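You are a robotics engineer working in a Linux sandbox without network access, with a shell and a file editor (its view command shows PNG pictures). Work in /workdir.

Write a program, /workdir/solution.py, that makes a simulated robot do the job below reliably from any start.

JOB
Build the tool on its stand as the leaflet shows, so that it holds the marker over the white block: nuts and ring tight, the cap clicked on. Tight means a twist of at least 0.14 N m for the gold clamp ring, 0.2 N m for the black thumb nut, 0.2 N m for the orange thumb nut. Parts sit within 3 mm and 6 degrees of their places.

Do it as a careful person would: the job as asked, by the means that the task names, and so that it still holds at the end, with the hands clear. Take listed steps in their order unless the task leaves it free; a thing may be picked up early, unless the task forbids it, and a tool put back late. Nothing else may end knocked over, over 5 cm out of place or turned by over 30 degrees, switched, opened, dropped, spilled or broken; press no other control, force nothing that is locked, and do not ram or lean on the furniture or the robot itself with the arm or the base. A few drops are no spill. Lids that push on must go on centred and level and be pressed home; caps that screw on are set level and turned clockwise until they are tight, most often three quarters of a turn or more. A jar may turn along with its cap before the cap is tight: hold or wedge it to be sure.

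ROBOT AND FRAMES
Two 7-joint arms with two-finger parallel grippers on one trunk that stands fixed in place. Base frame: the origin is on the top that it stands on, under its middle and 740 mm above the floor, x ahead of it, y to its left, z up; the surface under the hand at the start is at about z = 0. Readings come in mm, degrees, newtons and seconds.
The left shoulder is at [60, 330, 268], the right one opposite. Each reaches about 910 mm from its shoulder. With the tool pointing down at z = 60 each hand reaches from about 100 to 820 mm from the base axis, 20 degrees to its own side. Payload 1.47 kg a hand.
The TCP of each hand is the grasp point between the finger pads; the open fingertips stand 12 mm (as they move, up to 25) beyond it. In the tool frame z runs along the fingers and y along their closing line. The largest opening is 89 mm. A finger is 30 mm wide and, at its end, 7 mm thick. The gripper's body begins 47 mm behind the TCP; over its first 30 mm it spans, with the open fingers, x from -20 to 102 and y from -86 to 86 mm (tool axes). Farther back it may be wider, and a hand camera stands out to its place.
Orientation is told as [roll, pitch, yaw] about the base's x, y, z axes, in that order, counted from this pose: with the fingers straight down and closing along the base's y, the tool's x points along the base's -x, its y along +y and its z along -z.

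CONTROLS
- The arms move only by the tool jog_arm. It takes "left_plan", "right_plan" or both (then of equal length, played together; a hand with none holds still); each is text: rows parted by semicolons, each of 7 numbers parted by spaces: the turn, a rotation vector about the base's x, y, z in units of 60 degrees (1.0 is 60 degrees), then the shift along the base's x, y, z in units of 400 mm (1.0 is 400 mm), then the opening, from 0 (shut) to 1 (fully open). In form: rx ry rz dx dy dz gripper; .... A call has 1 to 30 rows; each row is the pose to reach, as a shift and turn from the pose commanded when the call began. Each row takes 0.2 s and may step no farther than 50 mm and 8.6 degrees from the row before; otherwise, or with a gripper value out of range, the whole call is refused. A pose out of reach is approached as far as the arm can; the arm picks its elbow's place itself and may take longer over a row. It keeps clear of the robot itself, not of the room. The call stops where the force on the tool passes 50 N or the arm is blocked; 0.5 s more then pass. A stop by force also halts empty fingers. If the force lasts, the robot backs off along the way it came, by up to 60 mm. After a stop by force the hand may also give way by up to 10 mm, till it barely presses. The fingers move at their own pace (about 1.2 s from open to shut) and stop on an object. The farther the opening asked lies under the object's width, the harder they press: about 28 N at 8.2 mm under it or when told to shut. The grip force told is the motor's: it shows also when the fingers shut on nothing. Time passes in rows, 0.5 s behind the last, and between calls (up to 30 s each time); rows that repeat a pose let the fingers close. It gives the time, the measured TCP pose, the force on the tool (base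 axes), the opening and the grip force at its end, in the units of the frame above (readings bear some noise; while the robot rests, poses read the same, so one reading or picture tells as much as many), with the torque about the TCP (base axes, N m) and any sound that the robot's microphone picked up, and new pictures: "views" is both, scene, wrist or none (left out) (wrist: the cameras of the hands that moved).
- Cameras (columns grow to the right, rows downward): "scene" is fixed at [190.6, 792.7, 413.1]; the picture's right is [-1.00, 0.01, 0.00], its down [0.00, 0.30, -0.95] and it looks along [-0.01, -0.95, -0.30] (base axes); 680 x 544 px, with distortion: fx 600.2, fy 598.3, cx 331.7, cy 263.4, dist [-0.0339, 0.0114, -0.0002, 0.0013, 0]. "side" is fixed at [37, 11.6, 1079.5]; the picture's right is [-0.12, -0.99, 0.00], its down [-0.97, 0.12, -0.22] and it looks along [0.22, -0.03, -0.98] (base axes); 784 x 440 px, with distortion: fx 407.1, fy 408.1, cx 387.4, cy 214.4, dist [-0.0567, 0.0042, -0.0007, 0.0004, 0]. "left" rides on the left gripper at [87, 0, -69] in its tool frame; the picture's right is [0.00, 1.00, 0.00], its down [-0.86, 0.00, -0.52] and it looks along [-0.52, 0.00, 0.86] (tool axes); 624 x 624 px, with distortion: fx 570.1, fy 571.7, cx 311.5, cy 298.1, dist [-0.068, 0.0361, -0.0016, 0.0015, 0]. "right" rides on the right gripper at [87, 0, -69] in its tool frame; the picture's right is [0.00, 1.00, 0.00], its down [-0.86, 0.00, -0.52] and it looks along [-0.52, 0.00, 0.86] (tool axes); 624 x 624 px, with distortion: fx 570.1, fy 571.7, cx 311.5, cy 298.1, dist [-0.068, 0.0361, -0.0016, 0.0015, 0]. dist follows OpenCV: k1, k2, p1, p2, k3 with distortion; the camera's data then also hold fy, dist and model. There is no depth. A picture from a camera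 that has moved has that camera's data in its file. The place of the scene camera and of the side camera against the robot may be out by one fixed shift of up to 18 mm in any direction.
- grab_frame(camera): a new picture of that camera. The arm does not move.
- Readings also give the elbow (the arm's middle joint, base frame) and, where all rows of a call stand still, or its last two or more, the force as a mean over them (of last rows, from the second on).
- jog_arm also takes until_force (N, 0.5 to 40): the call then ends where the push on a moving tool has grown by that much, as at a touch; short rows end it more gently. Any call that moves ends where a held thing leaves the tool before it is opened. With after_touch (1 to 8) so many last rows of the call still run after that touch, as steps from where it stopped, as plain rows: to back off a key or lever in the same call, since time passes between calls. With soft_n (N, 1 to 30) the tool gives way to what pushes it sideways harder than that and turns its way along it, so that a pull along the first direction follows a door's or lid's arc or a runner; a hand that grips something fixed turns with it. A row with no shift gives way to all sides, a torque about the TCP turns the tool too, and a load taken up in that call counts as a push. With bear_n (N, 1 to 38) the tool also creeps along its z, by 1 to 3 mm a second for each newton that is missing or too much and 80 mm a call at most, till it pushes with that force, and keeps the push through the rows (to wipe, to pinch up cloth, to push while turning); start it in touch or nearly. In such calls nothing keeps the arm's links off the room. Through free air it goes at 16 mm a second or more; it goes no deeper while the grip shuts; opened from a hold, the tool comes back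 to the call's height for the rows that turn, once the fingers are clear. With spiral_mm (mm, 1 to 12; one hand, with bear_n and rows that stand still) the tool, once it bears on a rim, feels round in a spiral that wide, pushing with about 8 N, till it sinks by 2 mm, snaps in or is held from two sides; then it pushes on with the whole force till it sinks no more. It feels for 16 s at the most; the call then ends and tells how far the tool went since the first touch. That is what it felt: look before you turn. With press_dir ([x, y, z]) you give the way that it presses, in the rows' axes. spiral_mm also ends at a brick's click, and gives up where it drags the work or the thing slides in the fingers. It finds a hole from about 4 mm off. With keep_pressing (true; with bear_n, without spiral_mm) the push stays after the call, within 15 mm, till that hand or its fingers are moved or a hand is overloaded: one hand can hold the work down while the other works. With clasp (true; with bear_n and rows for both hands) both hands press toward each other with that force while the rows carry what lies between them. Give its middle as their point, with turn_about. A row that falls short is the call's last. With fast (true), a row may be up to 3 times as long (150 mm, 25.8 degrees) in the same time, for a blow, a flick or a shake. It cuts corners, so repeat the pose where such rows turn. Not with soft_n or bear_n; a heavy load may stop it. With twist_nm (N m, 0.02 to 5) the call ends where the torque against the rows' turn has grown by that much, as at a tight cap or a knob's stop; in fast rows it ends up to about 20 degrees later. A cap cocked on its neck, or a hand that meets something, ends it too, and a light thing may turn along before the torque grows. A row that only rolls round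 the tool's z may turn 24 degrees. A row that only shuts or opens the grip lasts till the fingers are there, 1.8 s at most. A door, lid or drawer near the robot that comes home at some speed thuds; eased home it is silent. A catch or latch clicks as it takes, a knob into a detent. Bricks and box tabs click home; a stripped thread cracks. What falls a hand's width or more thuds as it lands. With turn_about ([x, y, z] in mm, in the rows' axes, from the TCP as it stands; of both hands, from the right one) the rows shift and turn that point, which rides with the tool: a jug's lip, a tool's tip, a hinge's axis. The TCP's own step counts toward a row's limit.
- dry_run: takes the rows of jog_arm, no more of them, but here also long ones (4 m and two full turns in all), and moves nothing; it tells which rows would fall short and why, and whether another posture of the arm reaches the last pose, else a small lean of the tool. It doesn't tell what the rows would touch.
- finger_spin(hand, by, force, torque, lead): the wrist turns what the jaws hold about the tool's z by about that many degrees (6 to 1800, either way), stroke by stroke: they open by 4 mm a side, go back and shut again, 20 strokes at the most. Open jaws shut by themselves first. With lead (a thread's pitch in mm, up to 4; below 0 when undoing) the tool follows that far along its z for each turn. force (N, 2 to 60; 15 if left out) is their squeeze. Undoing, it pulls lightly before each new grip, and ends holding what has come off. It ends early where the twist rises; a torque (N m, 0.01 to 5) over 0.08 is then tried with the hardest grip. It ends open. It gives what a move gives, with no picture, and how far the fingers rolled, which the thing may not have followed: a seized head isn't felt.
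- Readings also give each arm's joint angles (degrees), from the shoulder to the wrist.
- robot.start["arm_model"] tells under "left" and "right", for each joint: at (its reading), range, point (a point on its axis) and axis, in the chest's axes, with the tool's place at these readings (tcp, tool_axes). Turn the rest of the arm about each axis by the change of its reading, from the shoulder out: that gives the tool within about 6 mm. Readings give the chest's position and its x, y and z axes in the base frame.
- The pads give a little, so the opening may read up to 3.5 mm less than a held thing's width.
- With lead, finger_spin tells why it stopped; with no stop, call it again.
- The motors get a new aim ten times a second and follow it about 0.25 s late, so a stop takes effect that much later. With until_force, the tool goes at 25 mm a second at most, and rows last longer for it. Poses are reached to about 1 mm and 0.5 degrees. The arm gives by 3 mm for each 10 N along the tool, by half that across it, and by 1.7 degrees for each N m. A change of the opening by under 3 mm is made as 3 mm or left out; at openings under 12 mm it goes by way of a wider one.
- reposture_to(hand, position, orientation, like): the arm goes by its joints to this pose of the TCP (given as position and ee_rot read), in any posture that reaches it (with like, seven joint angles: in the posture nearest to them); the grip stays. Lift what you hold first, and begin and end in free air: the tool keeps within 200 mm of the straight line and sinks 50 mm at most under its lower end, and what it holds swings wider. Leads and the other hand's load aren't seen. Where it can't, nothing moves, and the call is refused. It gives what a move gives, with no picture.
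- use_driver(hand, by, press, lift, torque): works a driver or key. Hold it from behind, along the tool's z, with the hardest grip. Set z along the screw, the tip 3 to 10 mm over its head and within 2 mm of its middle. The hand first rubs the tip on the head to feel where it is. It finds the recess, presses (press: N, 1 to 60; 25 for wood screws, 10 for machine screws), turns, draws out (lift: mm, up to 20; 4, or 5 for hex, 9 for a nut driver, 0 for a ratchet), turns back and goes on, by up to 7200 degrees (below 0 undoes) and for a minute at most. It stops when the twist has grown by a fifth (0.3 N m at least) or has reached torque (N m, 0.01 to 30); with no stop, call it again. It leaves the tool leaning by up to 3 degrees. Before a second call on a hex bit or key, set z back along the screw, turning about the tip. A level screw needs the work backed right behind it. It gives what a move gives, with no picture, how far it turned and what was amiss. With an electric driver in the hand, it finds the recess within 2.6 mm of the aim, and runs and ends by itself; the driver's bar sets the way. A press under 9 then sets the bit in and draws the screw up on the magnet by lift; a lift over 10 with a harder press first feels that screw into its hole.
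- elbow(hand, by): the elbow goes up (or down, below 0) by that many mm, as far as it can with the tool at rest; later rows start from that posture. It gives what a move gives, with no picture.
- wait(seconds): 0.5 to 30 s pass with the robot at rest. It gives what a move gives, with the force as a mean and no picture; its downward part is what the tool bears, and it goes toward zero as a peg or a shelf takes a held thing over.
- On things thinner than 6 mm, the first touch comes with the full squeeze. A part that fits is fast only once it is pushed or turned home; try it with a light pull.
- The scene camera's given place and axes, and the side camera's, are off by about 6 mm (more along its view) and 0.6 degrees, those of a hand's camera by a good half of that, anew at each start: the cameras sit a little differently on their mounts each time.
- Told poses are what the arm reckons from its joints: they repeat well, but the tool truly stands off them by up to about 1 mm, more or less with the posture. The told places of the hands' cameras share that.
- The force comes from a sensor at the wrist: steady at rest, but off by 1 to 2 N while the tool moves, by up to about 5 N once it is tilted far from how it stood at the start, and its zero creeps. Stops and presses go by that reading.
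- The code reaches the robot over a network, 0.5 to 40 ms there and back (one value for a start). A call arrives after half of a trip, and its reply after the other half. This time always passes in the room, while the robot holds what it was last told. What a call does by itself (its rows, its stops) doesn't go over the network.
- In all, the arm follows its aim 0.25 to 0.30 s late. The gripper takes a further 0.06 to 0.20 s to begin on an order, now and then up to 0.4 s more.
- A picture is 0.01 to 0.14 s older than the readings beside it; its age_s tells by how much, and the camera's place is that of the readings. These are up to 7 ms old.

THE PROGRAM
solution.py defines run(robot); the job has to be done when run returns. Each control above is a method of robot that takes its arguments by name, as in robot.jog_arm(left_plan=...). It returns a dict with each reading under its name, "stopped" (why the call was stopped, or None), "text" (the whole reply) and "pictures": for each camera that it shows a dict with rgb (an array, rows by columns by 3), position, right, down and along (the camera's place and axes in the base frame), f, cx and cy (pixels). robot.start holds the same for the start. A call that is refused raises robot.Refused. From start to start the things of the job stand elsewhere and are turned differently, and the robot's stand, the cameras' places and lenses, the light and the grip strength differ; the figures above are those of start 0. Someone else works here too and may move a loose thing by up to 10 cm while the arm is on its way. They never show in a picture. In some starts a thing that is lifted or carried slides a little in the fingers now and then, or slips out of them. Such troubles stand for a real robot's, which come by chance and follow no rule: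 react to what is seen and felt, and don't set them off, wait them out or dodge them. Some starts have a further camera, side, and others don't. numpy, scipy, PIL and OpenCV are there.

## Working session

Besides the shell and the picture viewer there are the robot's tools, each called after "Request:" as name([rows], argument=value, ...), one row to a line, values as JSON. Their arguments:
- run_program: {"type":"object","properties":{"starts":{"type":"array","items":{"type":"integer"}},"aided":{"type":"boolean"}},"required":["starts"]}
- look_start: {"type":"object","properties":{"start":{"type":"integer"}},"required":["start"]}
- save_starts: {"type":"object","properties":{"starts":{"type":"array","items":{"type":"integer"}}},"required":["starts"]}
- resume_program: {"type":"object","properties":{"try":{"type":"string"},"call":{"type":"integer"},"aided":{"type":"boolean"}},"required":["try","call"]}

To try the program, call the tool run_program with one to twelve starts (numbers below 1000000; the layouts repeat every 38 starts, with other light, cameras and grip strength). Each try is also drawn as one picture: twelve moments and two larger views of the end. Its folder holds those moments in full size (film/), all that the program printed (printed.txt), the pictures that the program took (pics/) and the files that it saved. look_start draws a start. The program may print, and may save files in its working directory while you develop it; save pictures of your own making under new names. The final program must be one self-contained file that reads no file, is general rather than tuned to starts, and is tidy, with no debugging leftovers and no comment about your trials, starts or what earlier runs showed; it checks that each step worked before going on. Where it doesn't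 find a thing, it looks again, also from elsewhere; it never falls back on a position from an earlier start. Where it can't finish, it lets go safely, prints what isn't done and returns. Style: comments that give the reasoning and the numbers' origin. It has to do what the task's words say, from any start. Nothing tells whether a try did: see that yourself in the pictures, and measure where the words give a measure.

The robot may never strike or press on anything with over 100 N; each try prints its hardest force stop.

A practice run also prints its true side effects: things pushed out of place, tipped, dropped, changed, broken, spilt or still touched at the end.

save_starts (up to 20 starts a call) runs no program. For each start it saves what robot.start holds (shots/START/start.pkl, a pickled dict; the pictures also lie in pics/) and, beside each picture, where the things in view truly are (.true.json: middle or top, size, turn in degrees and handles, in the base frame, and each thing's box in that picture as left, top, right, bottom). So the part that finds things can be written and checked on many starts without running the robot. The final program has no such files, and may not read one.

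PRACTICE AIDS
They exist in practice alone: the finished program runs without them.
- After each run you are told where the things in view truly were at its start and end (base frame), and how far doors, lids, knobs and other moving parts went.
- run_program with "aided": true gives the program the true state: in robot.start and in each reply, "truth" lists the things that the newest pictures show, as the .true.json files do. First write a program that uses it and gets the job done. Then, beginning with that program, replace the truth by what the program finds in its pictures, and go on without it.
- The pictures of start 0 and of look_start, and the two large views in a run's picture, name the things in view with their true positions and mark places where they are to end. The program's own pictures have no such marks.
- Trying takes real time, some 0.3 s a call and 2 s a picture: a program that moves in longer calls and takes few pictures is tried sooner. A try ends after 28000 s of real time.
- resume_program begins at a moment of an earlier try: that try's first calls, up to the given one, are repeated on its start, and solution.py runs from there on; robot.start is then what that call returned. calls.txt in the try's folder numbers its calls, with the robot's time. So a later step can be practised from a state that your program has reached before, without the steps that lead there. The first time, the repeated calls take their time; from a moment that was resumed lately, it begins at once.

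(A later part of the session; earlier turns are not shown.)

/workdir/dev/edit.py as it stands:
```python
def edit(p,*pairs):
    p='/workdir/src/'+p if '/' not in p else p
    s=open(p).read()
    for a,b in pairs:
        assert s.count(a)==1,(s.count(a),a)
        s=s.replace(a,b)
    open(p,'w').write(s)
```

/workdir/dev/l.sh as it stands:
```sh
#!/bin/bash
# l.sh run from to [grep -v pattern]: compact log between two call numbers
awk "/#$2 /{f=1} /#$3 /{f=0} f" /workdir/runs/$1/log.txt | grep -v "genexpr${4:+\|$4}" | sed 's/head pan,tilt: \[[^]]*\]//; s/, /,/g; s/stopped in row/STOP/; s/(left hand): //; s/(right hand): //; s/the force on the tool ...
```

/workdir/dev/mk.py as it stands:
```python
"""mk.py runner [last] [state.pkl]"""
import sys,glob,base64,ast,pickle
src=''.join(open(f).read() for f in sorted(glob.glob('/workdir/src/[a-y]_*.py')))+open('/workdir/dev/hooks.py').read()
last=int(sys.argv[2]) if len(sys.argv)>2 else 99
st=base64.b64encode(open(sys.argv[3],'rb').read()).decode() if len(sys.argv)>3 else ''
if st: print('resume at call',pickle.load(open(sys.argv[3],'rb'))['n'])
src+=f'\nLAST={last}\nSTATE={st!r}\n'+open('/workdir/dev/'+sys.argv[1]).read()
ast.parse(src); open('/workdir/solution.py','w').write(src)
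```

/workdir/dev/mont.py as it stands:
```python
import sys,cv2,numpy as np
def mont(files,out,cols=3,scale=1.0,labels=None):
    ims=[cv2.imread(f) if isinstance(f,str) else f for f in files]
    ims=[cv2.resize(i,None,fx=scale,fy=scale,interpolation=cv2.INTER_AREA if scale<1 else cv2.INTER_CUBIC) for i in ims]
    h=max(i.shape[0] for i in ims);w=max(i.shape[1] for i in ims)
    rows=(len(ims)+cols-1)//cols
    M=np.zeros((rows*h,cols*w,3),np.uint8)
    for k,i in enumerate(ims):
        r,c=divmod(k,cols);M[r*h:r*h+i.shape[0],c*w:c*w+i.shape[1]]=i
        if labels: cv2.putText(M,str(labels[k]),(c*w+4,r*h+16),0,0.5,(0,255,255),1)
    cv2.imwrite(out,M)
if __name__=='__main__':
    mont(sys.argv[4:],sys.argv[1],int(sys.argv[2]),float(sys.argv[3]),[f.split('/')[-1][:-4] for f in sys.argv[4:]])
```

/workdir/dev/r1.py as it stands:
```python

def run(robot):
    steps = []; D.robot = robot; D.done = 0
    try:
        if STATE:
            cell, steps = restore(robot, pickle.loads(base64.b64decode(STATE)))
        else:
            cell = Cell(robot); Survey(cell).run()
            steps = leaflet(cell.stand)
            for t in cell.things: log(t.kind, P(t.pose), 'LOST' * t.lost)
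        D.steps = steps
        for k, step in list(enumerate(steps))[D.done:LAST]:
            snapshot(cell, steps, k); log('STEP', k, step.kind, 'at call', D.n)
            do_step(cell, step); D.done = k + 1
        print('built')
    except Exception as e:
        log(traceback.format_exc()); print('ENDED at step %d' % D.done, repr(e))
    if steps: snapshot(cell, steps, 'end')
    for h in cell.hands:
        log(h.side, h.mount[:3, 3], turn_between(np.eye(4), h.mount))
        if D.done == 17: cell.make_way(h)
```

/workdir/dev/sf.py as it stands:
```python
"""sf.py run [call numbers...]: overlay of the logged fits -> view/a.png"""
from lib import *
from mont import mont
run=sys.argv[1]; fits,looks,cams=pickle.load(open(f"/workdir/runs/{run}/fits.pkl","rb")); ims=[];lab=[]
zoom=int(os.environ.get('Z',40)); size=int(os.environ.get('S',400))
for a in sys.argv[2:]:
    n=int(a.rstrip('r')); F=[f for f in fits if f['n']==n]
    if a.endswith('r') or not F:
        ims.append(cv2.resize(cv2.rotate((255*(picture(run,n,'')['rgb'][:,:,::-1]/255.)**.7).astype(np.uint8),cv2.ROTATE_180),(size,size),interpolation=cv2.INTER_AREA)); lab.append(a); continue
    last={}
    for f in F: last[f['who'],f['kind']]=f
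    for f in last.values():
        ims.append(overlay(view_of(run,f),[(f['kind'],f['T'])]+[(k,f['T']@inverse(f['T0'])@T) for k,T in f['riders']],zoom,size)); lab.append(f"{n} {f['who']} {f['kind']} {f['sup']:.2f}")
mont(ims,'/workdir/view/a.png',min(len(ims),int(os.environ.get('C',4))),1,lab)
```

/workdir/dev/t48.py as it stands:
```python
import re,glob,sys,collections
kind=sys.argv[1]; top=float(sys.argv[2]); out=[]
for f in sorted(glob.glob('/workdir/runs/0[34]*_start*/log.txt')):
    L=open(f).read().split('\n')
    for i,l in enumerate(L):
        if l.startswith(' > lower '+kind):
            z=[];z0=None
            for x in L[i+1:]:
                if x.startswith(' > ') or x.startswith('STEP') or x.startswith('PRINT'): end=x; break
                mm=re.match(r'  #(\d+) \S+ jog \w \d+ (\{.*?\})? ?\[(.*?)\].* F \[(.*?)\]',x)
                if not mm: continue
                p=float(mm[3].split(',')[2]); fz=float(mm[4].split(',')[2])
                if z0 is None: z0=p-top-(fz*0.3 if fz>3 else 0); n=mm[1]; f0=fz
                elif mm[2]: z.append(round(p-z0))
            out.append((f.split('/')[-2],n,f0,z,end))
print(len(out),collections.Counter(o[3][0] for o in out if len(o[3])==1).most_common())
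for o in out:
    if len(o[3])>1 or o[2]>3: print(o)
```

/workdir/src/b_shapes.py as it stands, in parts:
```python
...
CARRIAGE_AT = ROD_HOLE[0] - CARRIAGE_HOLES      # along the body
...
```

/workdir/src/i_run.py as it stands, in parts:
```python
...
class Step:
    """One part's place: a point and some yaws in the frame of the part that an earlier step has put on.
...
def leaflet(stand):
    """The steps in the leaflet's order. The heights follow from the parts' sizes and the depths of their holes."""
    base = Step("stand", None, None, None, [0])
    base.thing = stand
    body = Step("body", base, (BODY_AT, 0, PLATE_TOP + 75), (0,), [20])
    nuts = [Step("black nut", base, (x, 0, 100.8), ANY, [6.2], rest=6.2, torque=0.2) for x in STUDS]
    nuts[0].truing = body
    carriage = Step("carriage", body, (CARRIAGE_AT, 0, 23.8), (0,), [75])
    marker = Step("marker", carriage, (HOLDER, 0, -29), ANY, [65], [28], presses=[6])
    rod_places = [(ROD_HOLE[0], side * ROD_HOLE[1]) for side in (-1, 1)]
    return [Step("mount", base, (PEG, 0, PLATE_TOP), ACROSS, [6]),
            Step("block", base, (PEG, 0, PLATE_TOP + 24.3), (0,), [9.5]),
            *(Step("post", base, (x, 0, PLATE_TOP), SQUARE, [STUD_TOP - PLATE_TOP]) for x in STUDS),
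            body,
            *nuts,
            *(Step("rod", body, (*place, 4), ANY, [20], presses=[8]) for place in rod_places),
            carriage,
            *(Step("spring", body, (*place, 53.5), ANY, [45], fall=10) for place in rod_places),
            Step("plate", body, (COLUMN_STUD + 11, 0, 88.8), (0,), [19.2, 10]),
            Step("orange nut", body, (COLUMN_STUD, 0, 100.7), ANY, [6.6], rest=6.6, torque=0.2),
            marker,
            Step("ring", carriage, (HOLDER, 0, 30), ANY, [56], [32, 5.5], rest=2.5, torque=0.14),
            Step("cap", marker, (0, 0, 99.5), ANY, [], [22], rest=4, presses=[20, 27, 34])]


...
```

```bash
cd /workdir && Q=1 W=170 dev/l.sh 042_start42 502 523 "look" | head -60; python dev/t48.py carriage 85; grep -h "PLAN carriage" runs/0[34]*/log.txt | awk '{print $6}' | sort | uniq -c
```

```text
  #502 t950/1168 jog r 4  [253.8,136.5,268.3] [0.0,-0.1,-150.1] F [-0.3,-0.5,0.2] w 0.0 23.3 q 64,6,4,104,-0,71,38
STEP 9 carriage at call 502
  PLAN carriage cost 0.7 (0.3s) right pick 0.0 pitch 0 graze False open 64 thing [201.1 -103.4 0.0 y-161.1 t0.0] spot None
  #503 t952/1169 jog r 2  [253.8,136.5,267.9] [0.1,-0.1,-150.1] F [-0.6,-0.6,0.2] w 63.6 0.0 q 64,6,4,104,-0,71,38
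  #504 t954/1170 rep r 1  [221.0,-96.8,154.9] [-0.2,-0.1,-160.9] F [-0.1,-0.5,0.2] w 63.6 0.1 q 56,-33,-1,159,-0,54,36
    fit relocate carriage sup 0.94 d [ 0.32  0.15 -0.  ] [-0.   -0.   -0.08]
  #506 t956/1172 jog r 4  [221.1,-96.6,62.0] [-0.1,-0.2,-160.9] F [-0.3,-0.7,0.3] w 63.6 0.0 q 55,-17,0,166,0,31,36
    fit relocate carriage sup 0.85 d [-0.1   0.81 -0.  ] [-0.    0.   -0.03]
  #508 t957/1174 jog r 2  [221.0,-95.6,61.9] [-0.1,-0.1,-160.9] F [-0.4,-0.5,0.4] w 63.6 0.2 q 55,-16,0,166,0,31,36
  #509 t958/1175 jog r 6 {'until_force': 8} [221.4,-95.2,40.2] [-0.1,-0.2,-160.9] F [-0.4,-0.4,0.2] w 63.6 0.2 q 55,-11,0,166,0,25,36
  #510 t960/1176 jog r 2  [221.4,-95.3,40.3] [0.0,-0.2,-161.4] F [-0.3,-0.4,0.4] w 48.0 27.2 q 55,-11,0,166,0,25,36
    fit take carriage sup 0.87 d [-0.07 -0.15 -0.  ] [-0.   -0.   -0.13]
    fit take carriage sup 0.87 d [-0.01  0.    0.  ] [-0.06  0.09 -0.01]
  #512 t962/1179 jog r 6  [220.5,-95.4,156.4] [0.0,-0.2,-161.4] F [-0.3,-0.4,-0.8] w 48.0 27.4 q 56,-32,-1,159,-0,54,37
 > install carriage
  #513 t964/1181 rep r 1  [239.6,132.4,265.8] [0.0,-0.3,-90.0] F [-0.4,-0.4,-0.8] w 48.0 27.9 q 68,4,1,106,-0,70,-21
    fit measure_hold carriage sup 0.86 d [-0.14 -0.01  0.04] [-0.05 -0.39 -0.06]
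    fit measure_work stand sup 0.85 d [ 0.16 -0.12  0.  ] [ 0. -0. -0.]
    fit measure_work body sup 0.89 d [-0.06 -0.06 -0.  ] [ 0.   -0.01  0.05]
    fit measure_work body sup 0.89 d [ 1.38 -0.06 -0.  ] [ 0.   -0.    0.11]
    fit measure_work body sup 0.88 d [-1.5  -0.06 -0.  ] [ 0.   -0.01 -0.  ]
 > lower carriage
  #515 t965/1183 jog r 2  [239.9,131.8,235.7] [0.0,-0.3,-90.1] F [-0.3,-0.8,-0.9] w 48.0 27.4 q 68,5,1,110,-0,66,-21
  #516 t968/1186 jog r 17 {'until_force': 6} [240.2,132.5,226.1] [0.3,-0.1,-90.2] F [0.0,-0.8,1.1] w 48.0 28.0 q 67,5,1,111,-0,64,-21 STOP 9 force
    fit measure_hold carriage sup 0.85 d [-0.03 -0.    0.01] [-0.04 -0.3  -0.03]
  #518 t969/1188 jog r 2  [241.7,131.7,228.7] [-0.2,-0.1,-90.2] F [-0.4,-0.4,-0.8] w 48.0 27.4 q 67,5,1,111,0,64,-21
  #519 t970/1190 jog r 14 {'until_force': 6} [242.3,132.2,226.1] [-0.2,-0.1,-90.1] F [-0.3,-0.6,0.8] w 48.0 27.9 q 67,6,1,111,0,64,-21 STOP 6 force
    fit measure_hold carriage sup 0.82 d [-0.05 -0.01  0.02] [-0.04 -0.31 -0.03]
  #521 t972/1193 jog r 2  [240.2,133.1,228.6] [-0.1,-0.7,-89.6] F [-0.5,-0.4,-0.9] w 48.0 27.9 q 67,6,2,110,-0,65,-21
  #522 t974/1195 jog r 14 {'until_force': 6} [241.0,134.1,226.2] [0.1,-0.3,-89.6] F [-0.6,-0.5,0.9] w 48.0 27.3 q 67,6,2,110,-0,64,-21 STOP 6 force
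34 [(0, 24), (1, 4), (-1, 1)]
('031_start11', '496', -0.9, [62, 57, 1], ' > check carriage')
('033_start18', '414', -1.7, [74, 74, 0], ' > check carriage')
('041_start33', '675', 0.0, [75, 74, 74, 74, 74, 74, 74, 74, 74, 75, 74, 75, 74, 75, 74, 74, 75, 74, 74], 'PRINT the carriage does not go in')
('042_start42', '515', -0.9, [75, 75, 76, 76, 76, 75, 76, 75, 76, 76, 76, 76, 75, 76, 76, 76, 76, 75, 75], 'PRINT the carriage does not go in')
('042_start44', '653', -1.6, [74, 74, 64, 58, 57, 41, 0], ' > check carriage')
     28 left
     37 right
```

```bash
cd /workdir && S=620 C=3 python dev/sf.py 042_start42 514r 517r 595r; grep -n "ROD_HOLE\|def carriage_shape" -A0 src/b_shapes.py; sed -n '/def carriage_shape/,/^def /p' src/b_shapes.py;  Q=1 W=170 dev/l.sh 041_start33 660 682 "look" | head -40
```

```text
212:ROD_HOLE = (78.4, 14.0)
--
226:        s.circle(ROD_HOLE[0], y * ROD_HOLE[1], 23.8, 3.1)
--
254:CARRIAGE_AT = ROD_HOLE[0] - CARRIAGE_HOLES      # along the body
--
257:def carriage_shape():
--
266:        s.circle(CARRIAGE_HOLES, y * ROD_HOLE[1], z, 3.3)
def carriage_shape():
    s = Shape()
    s.box(-36.5, -13.9, -23.85, 23.85, 0, 29.7)                      # sliding block
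    s.box(-13.9, 14, -8.8, 8.8, 0, 25.5)                             # arm
    s.cylinder(HOLDER, 0, 13, 0, 29.9)
    s.cylinder(HOLDER, 0, 9.45, 29.9, 36)                            # the thread for the ring
    s.circle(HOLDER, 0, 36, 7.05)
    s.circle(HOLDER, 0, 0, 5.6, 1.5)
    for y, z in itertools.product((-1, 1), (0, 29.7)):
        s.circle(CARRIAGE_HOLES, y * ROD_HOLE[1], z, 3.3)
    return s


def plate_shape():
  #660 t1111/1294 jog r 8 {'bear_n': 8} [305.1,-111.5,209.9] [0.0,0.2,-150.1] F [-0.6,-0.4,7.8] w 0.0 21.0 q 40,-27,2,146,1,61,11 head pan,tilt: [-3.2,62.1]
  #661 t1113/1296 jog r 4  [303.4,-113.1,268.6] [0.1,-0.1,-150.1] F [0.2,-0.2,1.0] w 0.0 20.6 q 40,-30,2,138,1,72,11 head pan,tilt: [-3.2,62.1]
STEP 9 carriage at call 661
  PLAN carriage cost 0.7 (0.1s) right pick 0.0 pitch 0 graze False open 64 thing [428.8 -110.4 -0.0 y61.4 t0.0] spot None
  #662 t1115/1297 jog r 2  [303.5,-113.1,268.4] [0.1,-0.1,-150.1] F [0.1,-0.3,0.8] w 63.6 0.0 q 40,-30,2,138,1,72,11 head pan,tilt: [-3.2,62.1]
  #663 t1118/1299 rep r 1  [418.6,-129.3,156.4] [0.1,0.2,61.3] F [0.1,-0.3,0.8] w 63.6 0.1 q 25,-6,4,136,0,50,148 head pan,tilt: [-3.2,62.1]
    fit relocate carriage sup 0.93 d [-0.12 -0.6  -0.  ] [-0.    0.    0.02]
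  #665 t1120/1301 jog r 4  [418.5,-129.3,62.0] [0.0,0.0,61.4] F [0.0,-0.3,1.2] w 63.6 0.1 q 25,6,4,141,-1,33,148 head pan,tilt: [-3.2,62.1]
    fit relocate carriage sup 0.92 d [ 0.03  0.18 -0.  ] [-0.    0.    0.04]
  #667 t1121/1303 jog r 2  [418.5,-129.3,62.2] [-0.1,0.0,61.4] F [-0.1,-0.1,1.2] w 63.6 0.1 q 25,6,4,141,-1,33,148 head pan,tilt: [-3.2,62.1]
  #668 t1123/1304 jog r 6 {'until_force': 8} [418.7,-129.2,40.7] [-0.1,0.0,61.4] F [0.2,-0.2,0.9] w 63.6 0.1 q 25,10,4,141,-2,29,149 head pan,tilt: [-3.2,62.1]
  #669 t1124/1306 jog r 2  [418.5,-129.4,41.0] [-0.1,0.1,61.4] F [0.1,-0.2,1.3] w 48.0 24.3 q 25,9,4,141,-2,29,149 head pan,tilt: [-3.2,62.1]
    fit take carriage sup 0.85 d [-0.12 -0.11 -0.  ] [-0.    0.   -0.29]
    fit take carriage sup 0.85 d [-0.17 -0.01  0.21] [0.04 0.17 0.01]
  #671 t1126/1309 jog r 6  [418.2,-129.4,156.6] [-0.1,0.1,61.4] F [0.1,-0.4,0.0] w 48.0 25.1 q 25,-6,5,136,0,50,148 head pan,tilt: [-3.2,62.1]
 > install carriage
  #672 t1128/1312 jog r 4  [418.3,-129.0,236.9] [-0.1,0.1,61.4] F [0.2,-0.2,0.0] w 48.0 24.7 q 24,-12,5,128,1,64,147 head pan,tilt: [-3.2,62.1]
  #673 t1132/1320 rep r 1  [289.3,-117.7,267.0] [-0.1,0.0,-89.8] F [0.4,-0.6,0.0] w 48.0 25.1 q 43,-32,-0,140,-0,72,-47 head pan,tilt: [-3.2,62.1]
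    fit measure_hold carriage sup 0.86 d [-0.22 -0.04  0.08] [ 0.02 -0.26 -0.  ]
    fit measure_work stand sup 0.69 d [-0.11  0.23 -0.  ] [ 0.  -0.   0.1]
    fit measure_work body sup 0.72 d [-0.01 -0.02 -0.  ] [ 0.01  0.01 -0.  ]
    fit measure_work body sup 0.76 d [ 1.32 -0.02 -0.  ] [0.01 0.02 0.14]
    fit measure_work body sup 0.71 d [-1.41 -0.02 -0.  ] [ 0.01  0.01 -0.08]
 > lower carriage
  #675 t1134/1323 jog r 2  [290.0,-117.2,237.4] [-0.1,0.0,-89.9] F [0.1,-0.4,0.0] w 48.0 25.5 q 43,-32,-0,144,-0,67,-47 head pan,tilt: [-3.2,62.1]
  #676 t1136/1328 jog r 17 {'until_force': 6} [290.1,-116.9,227.0] [0.0,0.0,-89.9] F [0.1,-0.4,1.9] w 48.0 24.8 q 43,-31,-0,146,-0,65,-47 head pan,tilt: [-3.2,62.1] STOP 
    fit measure_hold carriage sup 0.87 d [-0.24 -0.01  0.09] [-0.01 -0.29 -0.05]
  #678 t1137/1331 jog r 2  [291.5,-118.3,229.5] [-0.1,0.0,-89.9] F [0.1,-0.5,0.1] w 48.0 25.0 q 43,-31,-0,145,-0,66,-48 head pan,tilt: [-3.2,62.1]
  #679 t1139/1335 jog r 15 {'until_force': 6} [291.7,-117.6,226.8] [-0.1,0.2,-89.9] F [0.0,-0.6,1.3] w 48.0 24.8 q 43,-31,-0,146,0,65,-48 head pan,tilt: [-3.2,62.1] STOP 
    fit measure_hold carriage sup 0.88 d [-0.24 -0.02  0.1 ] [-0.01 -0.27 -0.02]
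  #681 t1140/1338 jog r 2  [290.6,-116.6,229.6] [-0.6,0.3,-89.9] F [0.1,-0.5,-0.2] w 48.0 24.9 q 43,-31,-0,145,0,66,-48 head pan,tilt: [-3.2,62.1]
```

View /workdir/view/a.png

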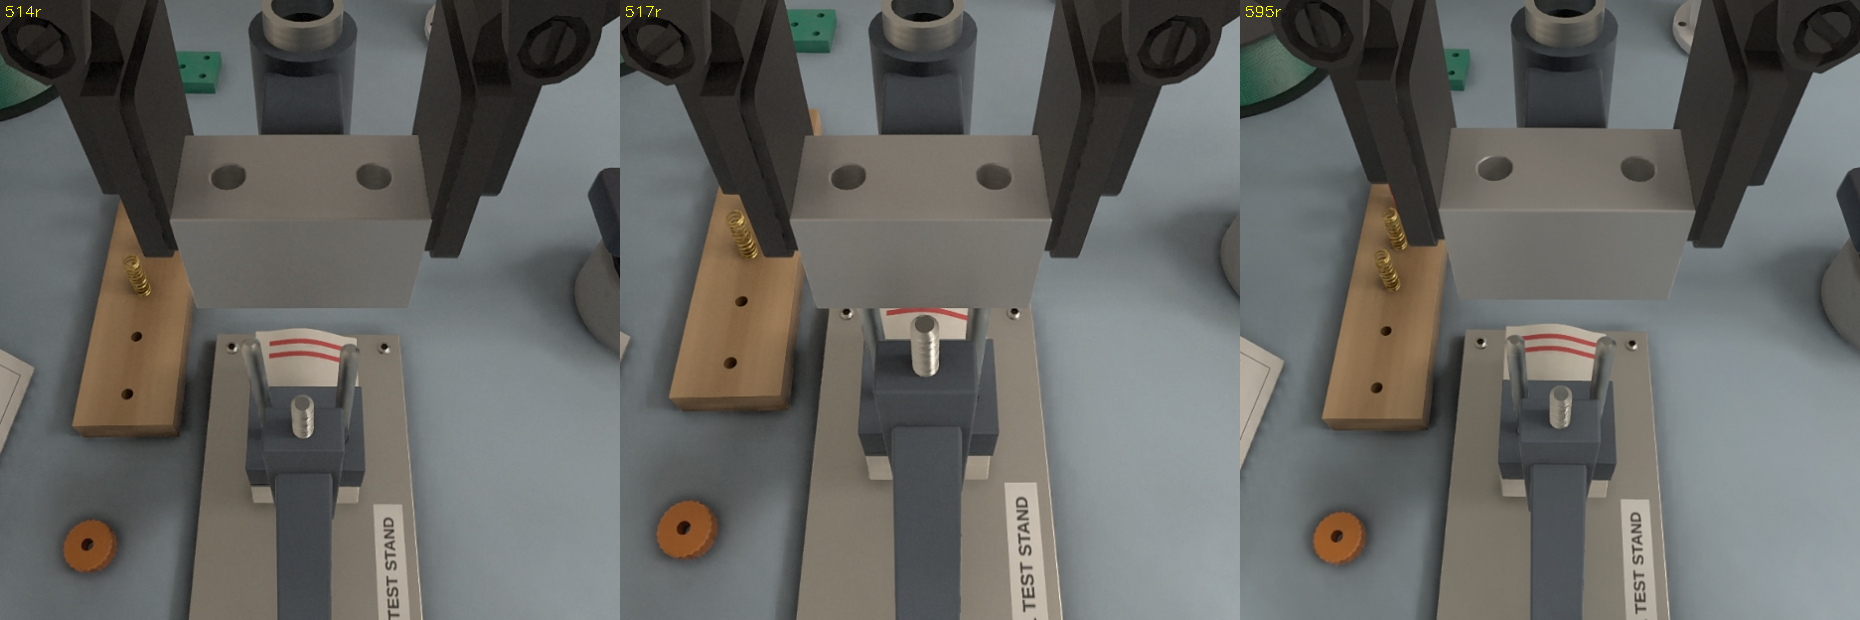

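```bash
cd /workdir && cat > /tmp/e.py <<'E'
import sys; sys.path.insert(0,'/workdir/dev')
from edit import edit
edit('i_run.py',('''    carriage = Step("carriage", body, (CARRIAGE_AT, 0, 23.8), (0,), [75])
''','''    # The rods may lean apart in their holes; feeling round on their tips draws them together.
    carriage = Step("carriage", body, (CARRIAGE_AT, 0, 23.8), (0,), [], [75])
'''))
E
python /tmp/e.py; python dev/mk.py r1.py 10 runs/042_start42/state_9.pkl
```

```text
resume at call 502
```

Request:
resume_program(try="runs/042_start42", call=502)

```text
start 42: the program ran to its end; ended at 995 s after 21 calls; force stops 0; side effects: none; picture: runs/044_start42/film.png
truly, at the start (base frame, mm): block mount middle [456.0, -79.0, 17.0], turned -80.0 degrees; white sample block middle [12.0, 130.0, 21.0], turned -155.0 degrees; profile post middle [364.0, 527.0, 38.0], turned -29.0 degrees; profile post middle [333.0, 384.0, 38.0], turned -144.0 degrees; tool body middle [237.0, 489.0, 54.0], turned 98.0 degrees; guide rod middle [348.0, 77.0, 52.0], turned -89.0 degrees; coil spring middle [351.0, 3.0, 37.0], turned -89.0 degrees; guide rod middle [349.0, 37.0, 52.0], turned -89.0 degrees; coil spring middle [352.0, -32.0, 37.0], turned -89.0 degrees; marker carriage middle [202.0, -103.0, 18.0], turned -161.0 degrees; green spring plate middle [348.0, -257.0, 6.0], turned 178.0 degrees; tracing marker middle [353.0, -107.0, 84.0], turned -89.0 degrees; black thumb nut middle [110.0, 167.0, 8.0], turned -144.0 degrees; black thumb nut middle [357.0, 456.0, 8.0], turned 94.0 degrees; orange thumb nut middle [358.0, 163.0, 8.0], turned 162.0 degrees; gold clamp ring middle [244.0, -216.0, 8.0], turned -6.0 degrees
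truly, at the end (base frame, mm): block mount middle [240.0, 100.0, 29.0], turned 90.0 degrees; white sample block middle [241.0, 100.0, 57.0], turned -90.0 degrees; profile post middle [240.0, 245.0, 49.0], turned 180.0 degrees; profile post middle [240.0, 300.0, 49.0], turned 90.0 degrees; tool body middle [240.0, 215.0, 141.0], turned -90.0 degrees; guide rod middle [227.0, 137.0, 138.0], turned 75.0 degrees; coil spring middle [351.0, 2.0, 37.0], turned -89.0 degrees; guide rod middle [255.0, 137.0, 138.0], turned 16.0 degrees; coil spring middle [351.0, -33.0, 37.0], turned -89.0 degrees; marker carriage middle [241.0, 111.0, 129.0], turned -90.0 degrees; green spring plate middle [348.0, -257.0, 6.0], turned 178.0 degrees; tracing marker middle [353.0, -108.0, 84.0], turned -89.0 degrees; black thumb nut middle [240.0, 245.0, 108.0], turned -34.0 degrees; black thumb nut middle [240.0, 300.0, 108.0], turned 164.0 degrees; orange thumb nut middle [358.0, 163.0, 8.0], turned 162.0 degrees; gold clamp ring middle [244.0, -216.0, 8.0], turned -6.0 degrees
#523 built
```

```bash
cd /workdir && grep -v "fit \|look" runs/044_start42/log.txt | sed 's/ q [-0-9,]*//; s/head pan[^]]*\]//' | tail -14 | cut -c1-420;  python dev/mk.py r1.py 10 runs/041_start33/state_9.pkl
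```

```text
 > install carriage
  #513 t964/688 rep r 1  [240.3, 132.7, 266.4] [0.0, 0.0, -90.0] F [-0.2, -0.8, -0.4] M [0.11, -0.02, -0.02] w 48.0 28.1
 > lower carriage
  #515 t965/691 jog r 2  [240.3, 131.5, 236.4] [0.1, -0.1, -89.5] F [-0.3, -0.6, -1.0] M [0.09, -0.06, -0.02] w 48.0 27.1
  #516 t968/694 jog r 17 {'until_force': 6} [240.4, 132.2, 226.6] [0.1, 0.0, -89.5] F [-0.3, -0.3, 0.8] M [0.07, -0.04, -0.02] w 48.0 27.7 stopped in row 9 (right hand): the force on the tool changed by as much as was asked; the commanded pose now lies on the row's line, as far along as the tool got
  #518 t985/725 jog r 2 {'bear_n': 8, 'spiral_mm': 2.5} [239.4, 132.5, 226.3] [0.3, 0.4, -90.7] F [-0.2, -0.7, 7.1] M [0.07, -0.15, -0.02] w 48.0 28.1 the right tool went since the first touch: [-1.7, -0.4, 0.0]
  #519 t986/727 jog r 2  [239.7, 131.0, 226.5] [-0.2, -0.4, -88.8] F [-0.2, -0.4, -0.9] M [0.06, -0.03, -0.02] w 48.0 28.8
  #520 t992/734 jog r 14 {'until_force': 6} [240.7, 132.3, 151.7] [-0.1, -0.3, -89.6] F [-0.4, -0.6, 0.8] M [0.04, -0.05, -0.02] w 48.0 27.5 stopped in row 14 (right hand): the force on the tool changed by as much as was asked; the commanded pose now lies on the row's line, as far along as the tool got
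  #521 t993/735 jog r 2  [240.7, 132.3, 151.7] [-0.1, -0.3, -89.6] F [-0.3, -0.6, 0.4] M [0.08, -0.03, -0.01] w 55.8 0.0
  #522 t995/737 jog r 7  [240.6, 131.7, 287.1] [-0.1, -0.3, -89.6] F [-0.3, -0.6, 0.3] M [0.1, -0.04, -0.02] w 55.8 0.1
 > check carriage
PRINT built
left [ 3.31 -0.65  2.78] [ 0.03  0.02 -0.09]
right [-2.17  1.73  3.04] [ 0.18  0.26 -0.06]
resume at call 661
```

Request:
resume_program(try="runs/041_start33", call=661)

```text
start 33: the program ran to its end; ended at 1164 s after 22 calls; force stops 0; side effects: none; picture: runs/045_start33/film.png
truly, at the start (base frame, mm): block mount middle [304.0, -265.0, 17.0], turned -133.0 degrees; white sample block middle [198.0, -364.0, 21.0], turned 173.0 degrees; profile post middle [405.0, 64.0, 38.0], turned 180.0 degrees; profile post middle [421.0, 315.0, 38.0], turned 153.0 degrees; tool body middle [141.0, 193.0, 54.0], turned 8.0 degrees; guide rod middle [429.0, -223.0, 52.0], turned -85.0 degrees; coil spring middle [437.0, -296.0, 37.0], turned -85.0 degrees; guide rod middle [432.0, -263.0, 52.0], turned -85.0 degrees; coil spring middle [440.0, -331.0, 37.0], turned -85.0 degrees; marker carriage middle [429.0, -111.0, 18.0], turned 61.0 degrees; green spring plate middle [261.0, -456.0, 6.0], turned -110.0 degrees; tracing marker middle [447.0, -406.0, 84.0], turned -85.0 degrees; black thumb nut middle [320.0, 408.0, 8.0], turned 39.0 degrees; black thumb nut middle [182.0, 13.0, 8.0], turned 146.0 degrees; orange thumb nut middle [472.0, 67.0, 8.0], turned 106.0 degrees; gold clamp ring middle [401.0, -520.0, 8.0], turned 61.0 degrees
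truly, at the end (base frame, mm): block mount middle [290.0, -150.0, 29.0], turned -89.0 degrees; white sample block middle [291.0, -150.0, 57.0], turned -89.0 degrees; profile post middle [290.0, 50.0, 49.0], turned -90.0 degrees; profile post middle [290.0, -5.0, 49.0], turned 90.0 degrees; tool body middle [290.0, -35.0, 141.0], turned -90.0 degrees; guide rod middle [304.0, -113.0, 138.0], turned -14.0 degrees; coil spring middle [437.0, -297.0, 37.0], turned -85.0 degrees; guide rod middle [276.0, -113.0, 138.0], turned -77.0 degrees; coil spring middle [440.0, -331.0, 37.0], turned -85.0 degrees; marker carriage middle [290.0, -138.0, 129.0], turned -90.0 degrees; green spring plate middle [261.0, -456.0, 6.0], turned -110.0 degrees; tracing marker middle [447.0, -406.0, 84.0], turned -85.0 degrees; black thumb nut middle [290.0, -5.0, 108.0], turned -172.0 degrees; black thumb nut middle [290.0, 50.0, 108.0], turned 101.0 degrees; orange thumb nut middle [472.0, 67.0, 8.0], turned 106.0 degrees; gold clamp ring middle [401.0, -520.0, 8.0], turned 61.0 degrees
#683 built
```

```bash
cd /workdir && grep -v "fit \|look" runs/045_start33/log.txt | sed 's/ q [-0-9,]*//; s/head pan[^]]*\]//' | tail -14 | cut -c1-260; (timeout 550 python dev/mc.py n 10 2>&1 | tail -20)
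```

```text
  #672 t1129/833 jog r 4  [418.1, -129.6, 236.4] [0.1, 0.0, 61.7] F [0.1, -0.3, 0.0] M [0.05, 0.02, 0.0] w 48.0 24.7 
  #673 t1133/837 rep r 1  [289.3, -117.3, 267.5] [0.1, 0.0, -90.1] F [0.3, -0.3, -0.2] M [0.06, 0.05, 0.0] w 48.0 24.5 
 > lower carriage
  #675 t1134/840 jog r 2  [290.4, -117.3, 237.7] [0.1, 0.1, -90.2] F [0.1, -0.4, 0.0] M [0.07, 0.0, 0.01] w 48.0 24.8 
  #676 t1137/842 jog r 17 {'until_force': 6} [290.5, -116.6, 226.9] [0.1, 0.1, -90.2] F [0.1, -0.6, 2.1] M [0.08, -0.01, 0.0] w 48.0 24.8  stopped in row 9 (right hand): the force on the tool changed by as much as was asked; the commanded pose now lies on the 
  #678 t1154/870 jog r 2 {'bear_n': 8, 'spiral_mm': 2.5} [289.8, -115.0, 226.5] [0.8, 0.2, -91.2] F [0.2, -0.6, 9.2] M [0.06, -0.11, 0.0] w 48.0 24.6 the right tool went since the first touch: [-1.3, 0.7, -0.1] 
  #679 t1155/872 jog r 2  [289.1, -118.6, 229.3] [-0.8, -0.1, -88.3] F [-0.2, -0.5, 0.1] M [0.08, -0.05, 0.0] w 48.0 24.6 
  #680 t1161/879 jog r 14 {'until_force': 6} [289.9, -116.4, 152.2] [0.0, -0.1, -90.1] F [0.1, -0.7, 1.8] M [0.08, 0.0, 0.02] w 48.0 24.6  stopped in row 14 (right hand): the force on the tool changed by as much as was asked; the commanded pose now lies on the
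  #681 t1162/879 jog r 2  [289.9, -116.5, 152.1] [0.0, -0.1, -90.1] F [0.2, -0.3, 1.3] M [0.05, 0.03, 0.01] w 55.5 0.0 
  #682 t1164/881 jog r 7  [289.6, -116.7, 287.6] [0.1, 0.1, -90.1] F [0.0, -0.6, 1.0] M [0.1, 0.0, 0.01] w 55.5 0.1 
 > check carriage
PRINT built
left [ 1.74  2.73 -1.8 ] [0.19 0.21 0.4 ]
right [ 1.85 -0.44  0.19] [-0.32 -0.28  0.3 ]
N 10 mou r11.6/-30(12s),r4.5 | blo r2.2 | pos l0.1 | pos r0.2 | bod r0.0 | bla l0.6,Tl0.6:180 | bla r8.6/-30(12s),r1.2,Tr1.2:45 | rod r0.5,P0.5 | rod r0.8,P0.5 | car r0.8 | spr r1.0 | spr r1.2 | pla r7.1/-5,r0.3 | ora r4.5,Tr0.7:180 | mar r0.6,P0.0 | rin r1.2,Tr0.8:60 | cap r0.8,P0.0
```

```bash
cd /workdir && python dev/mk.py r1.py 99
```

```text
(no output)
```

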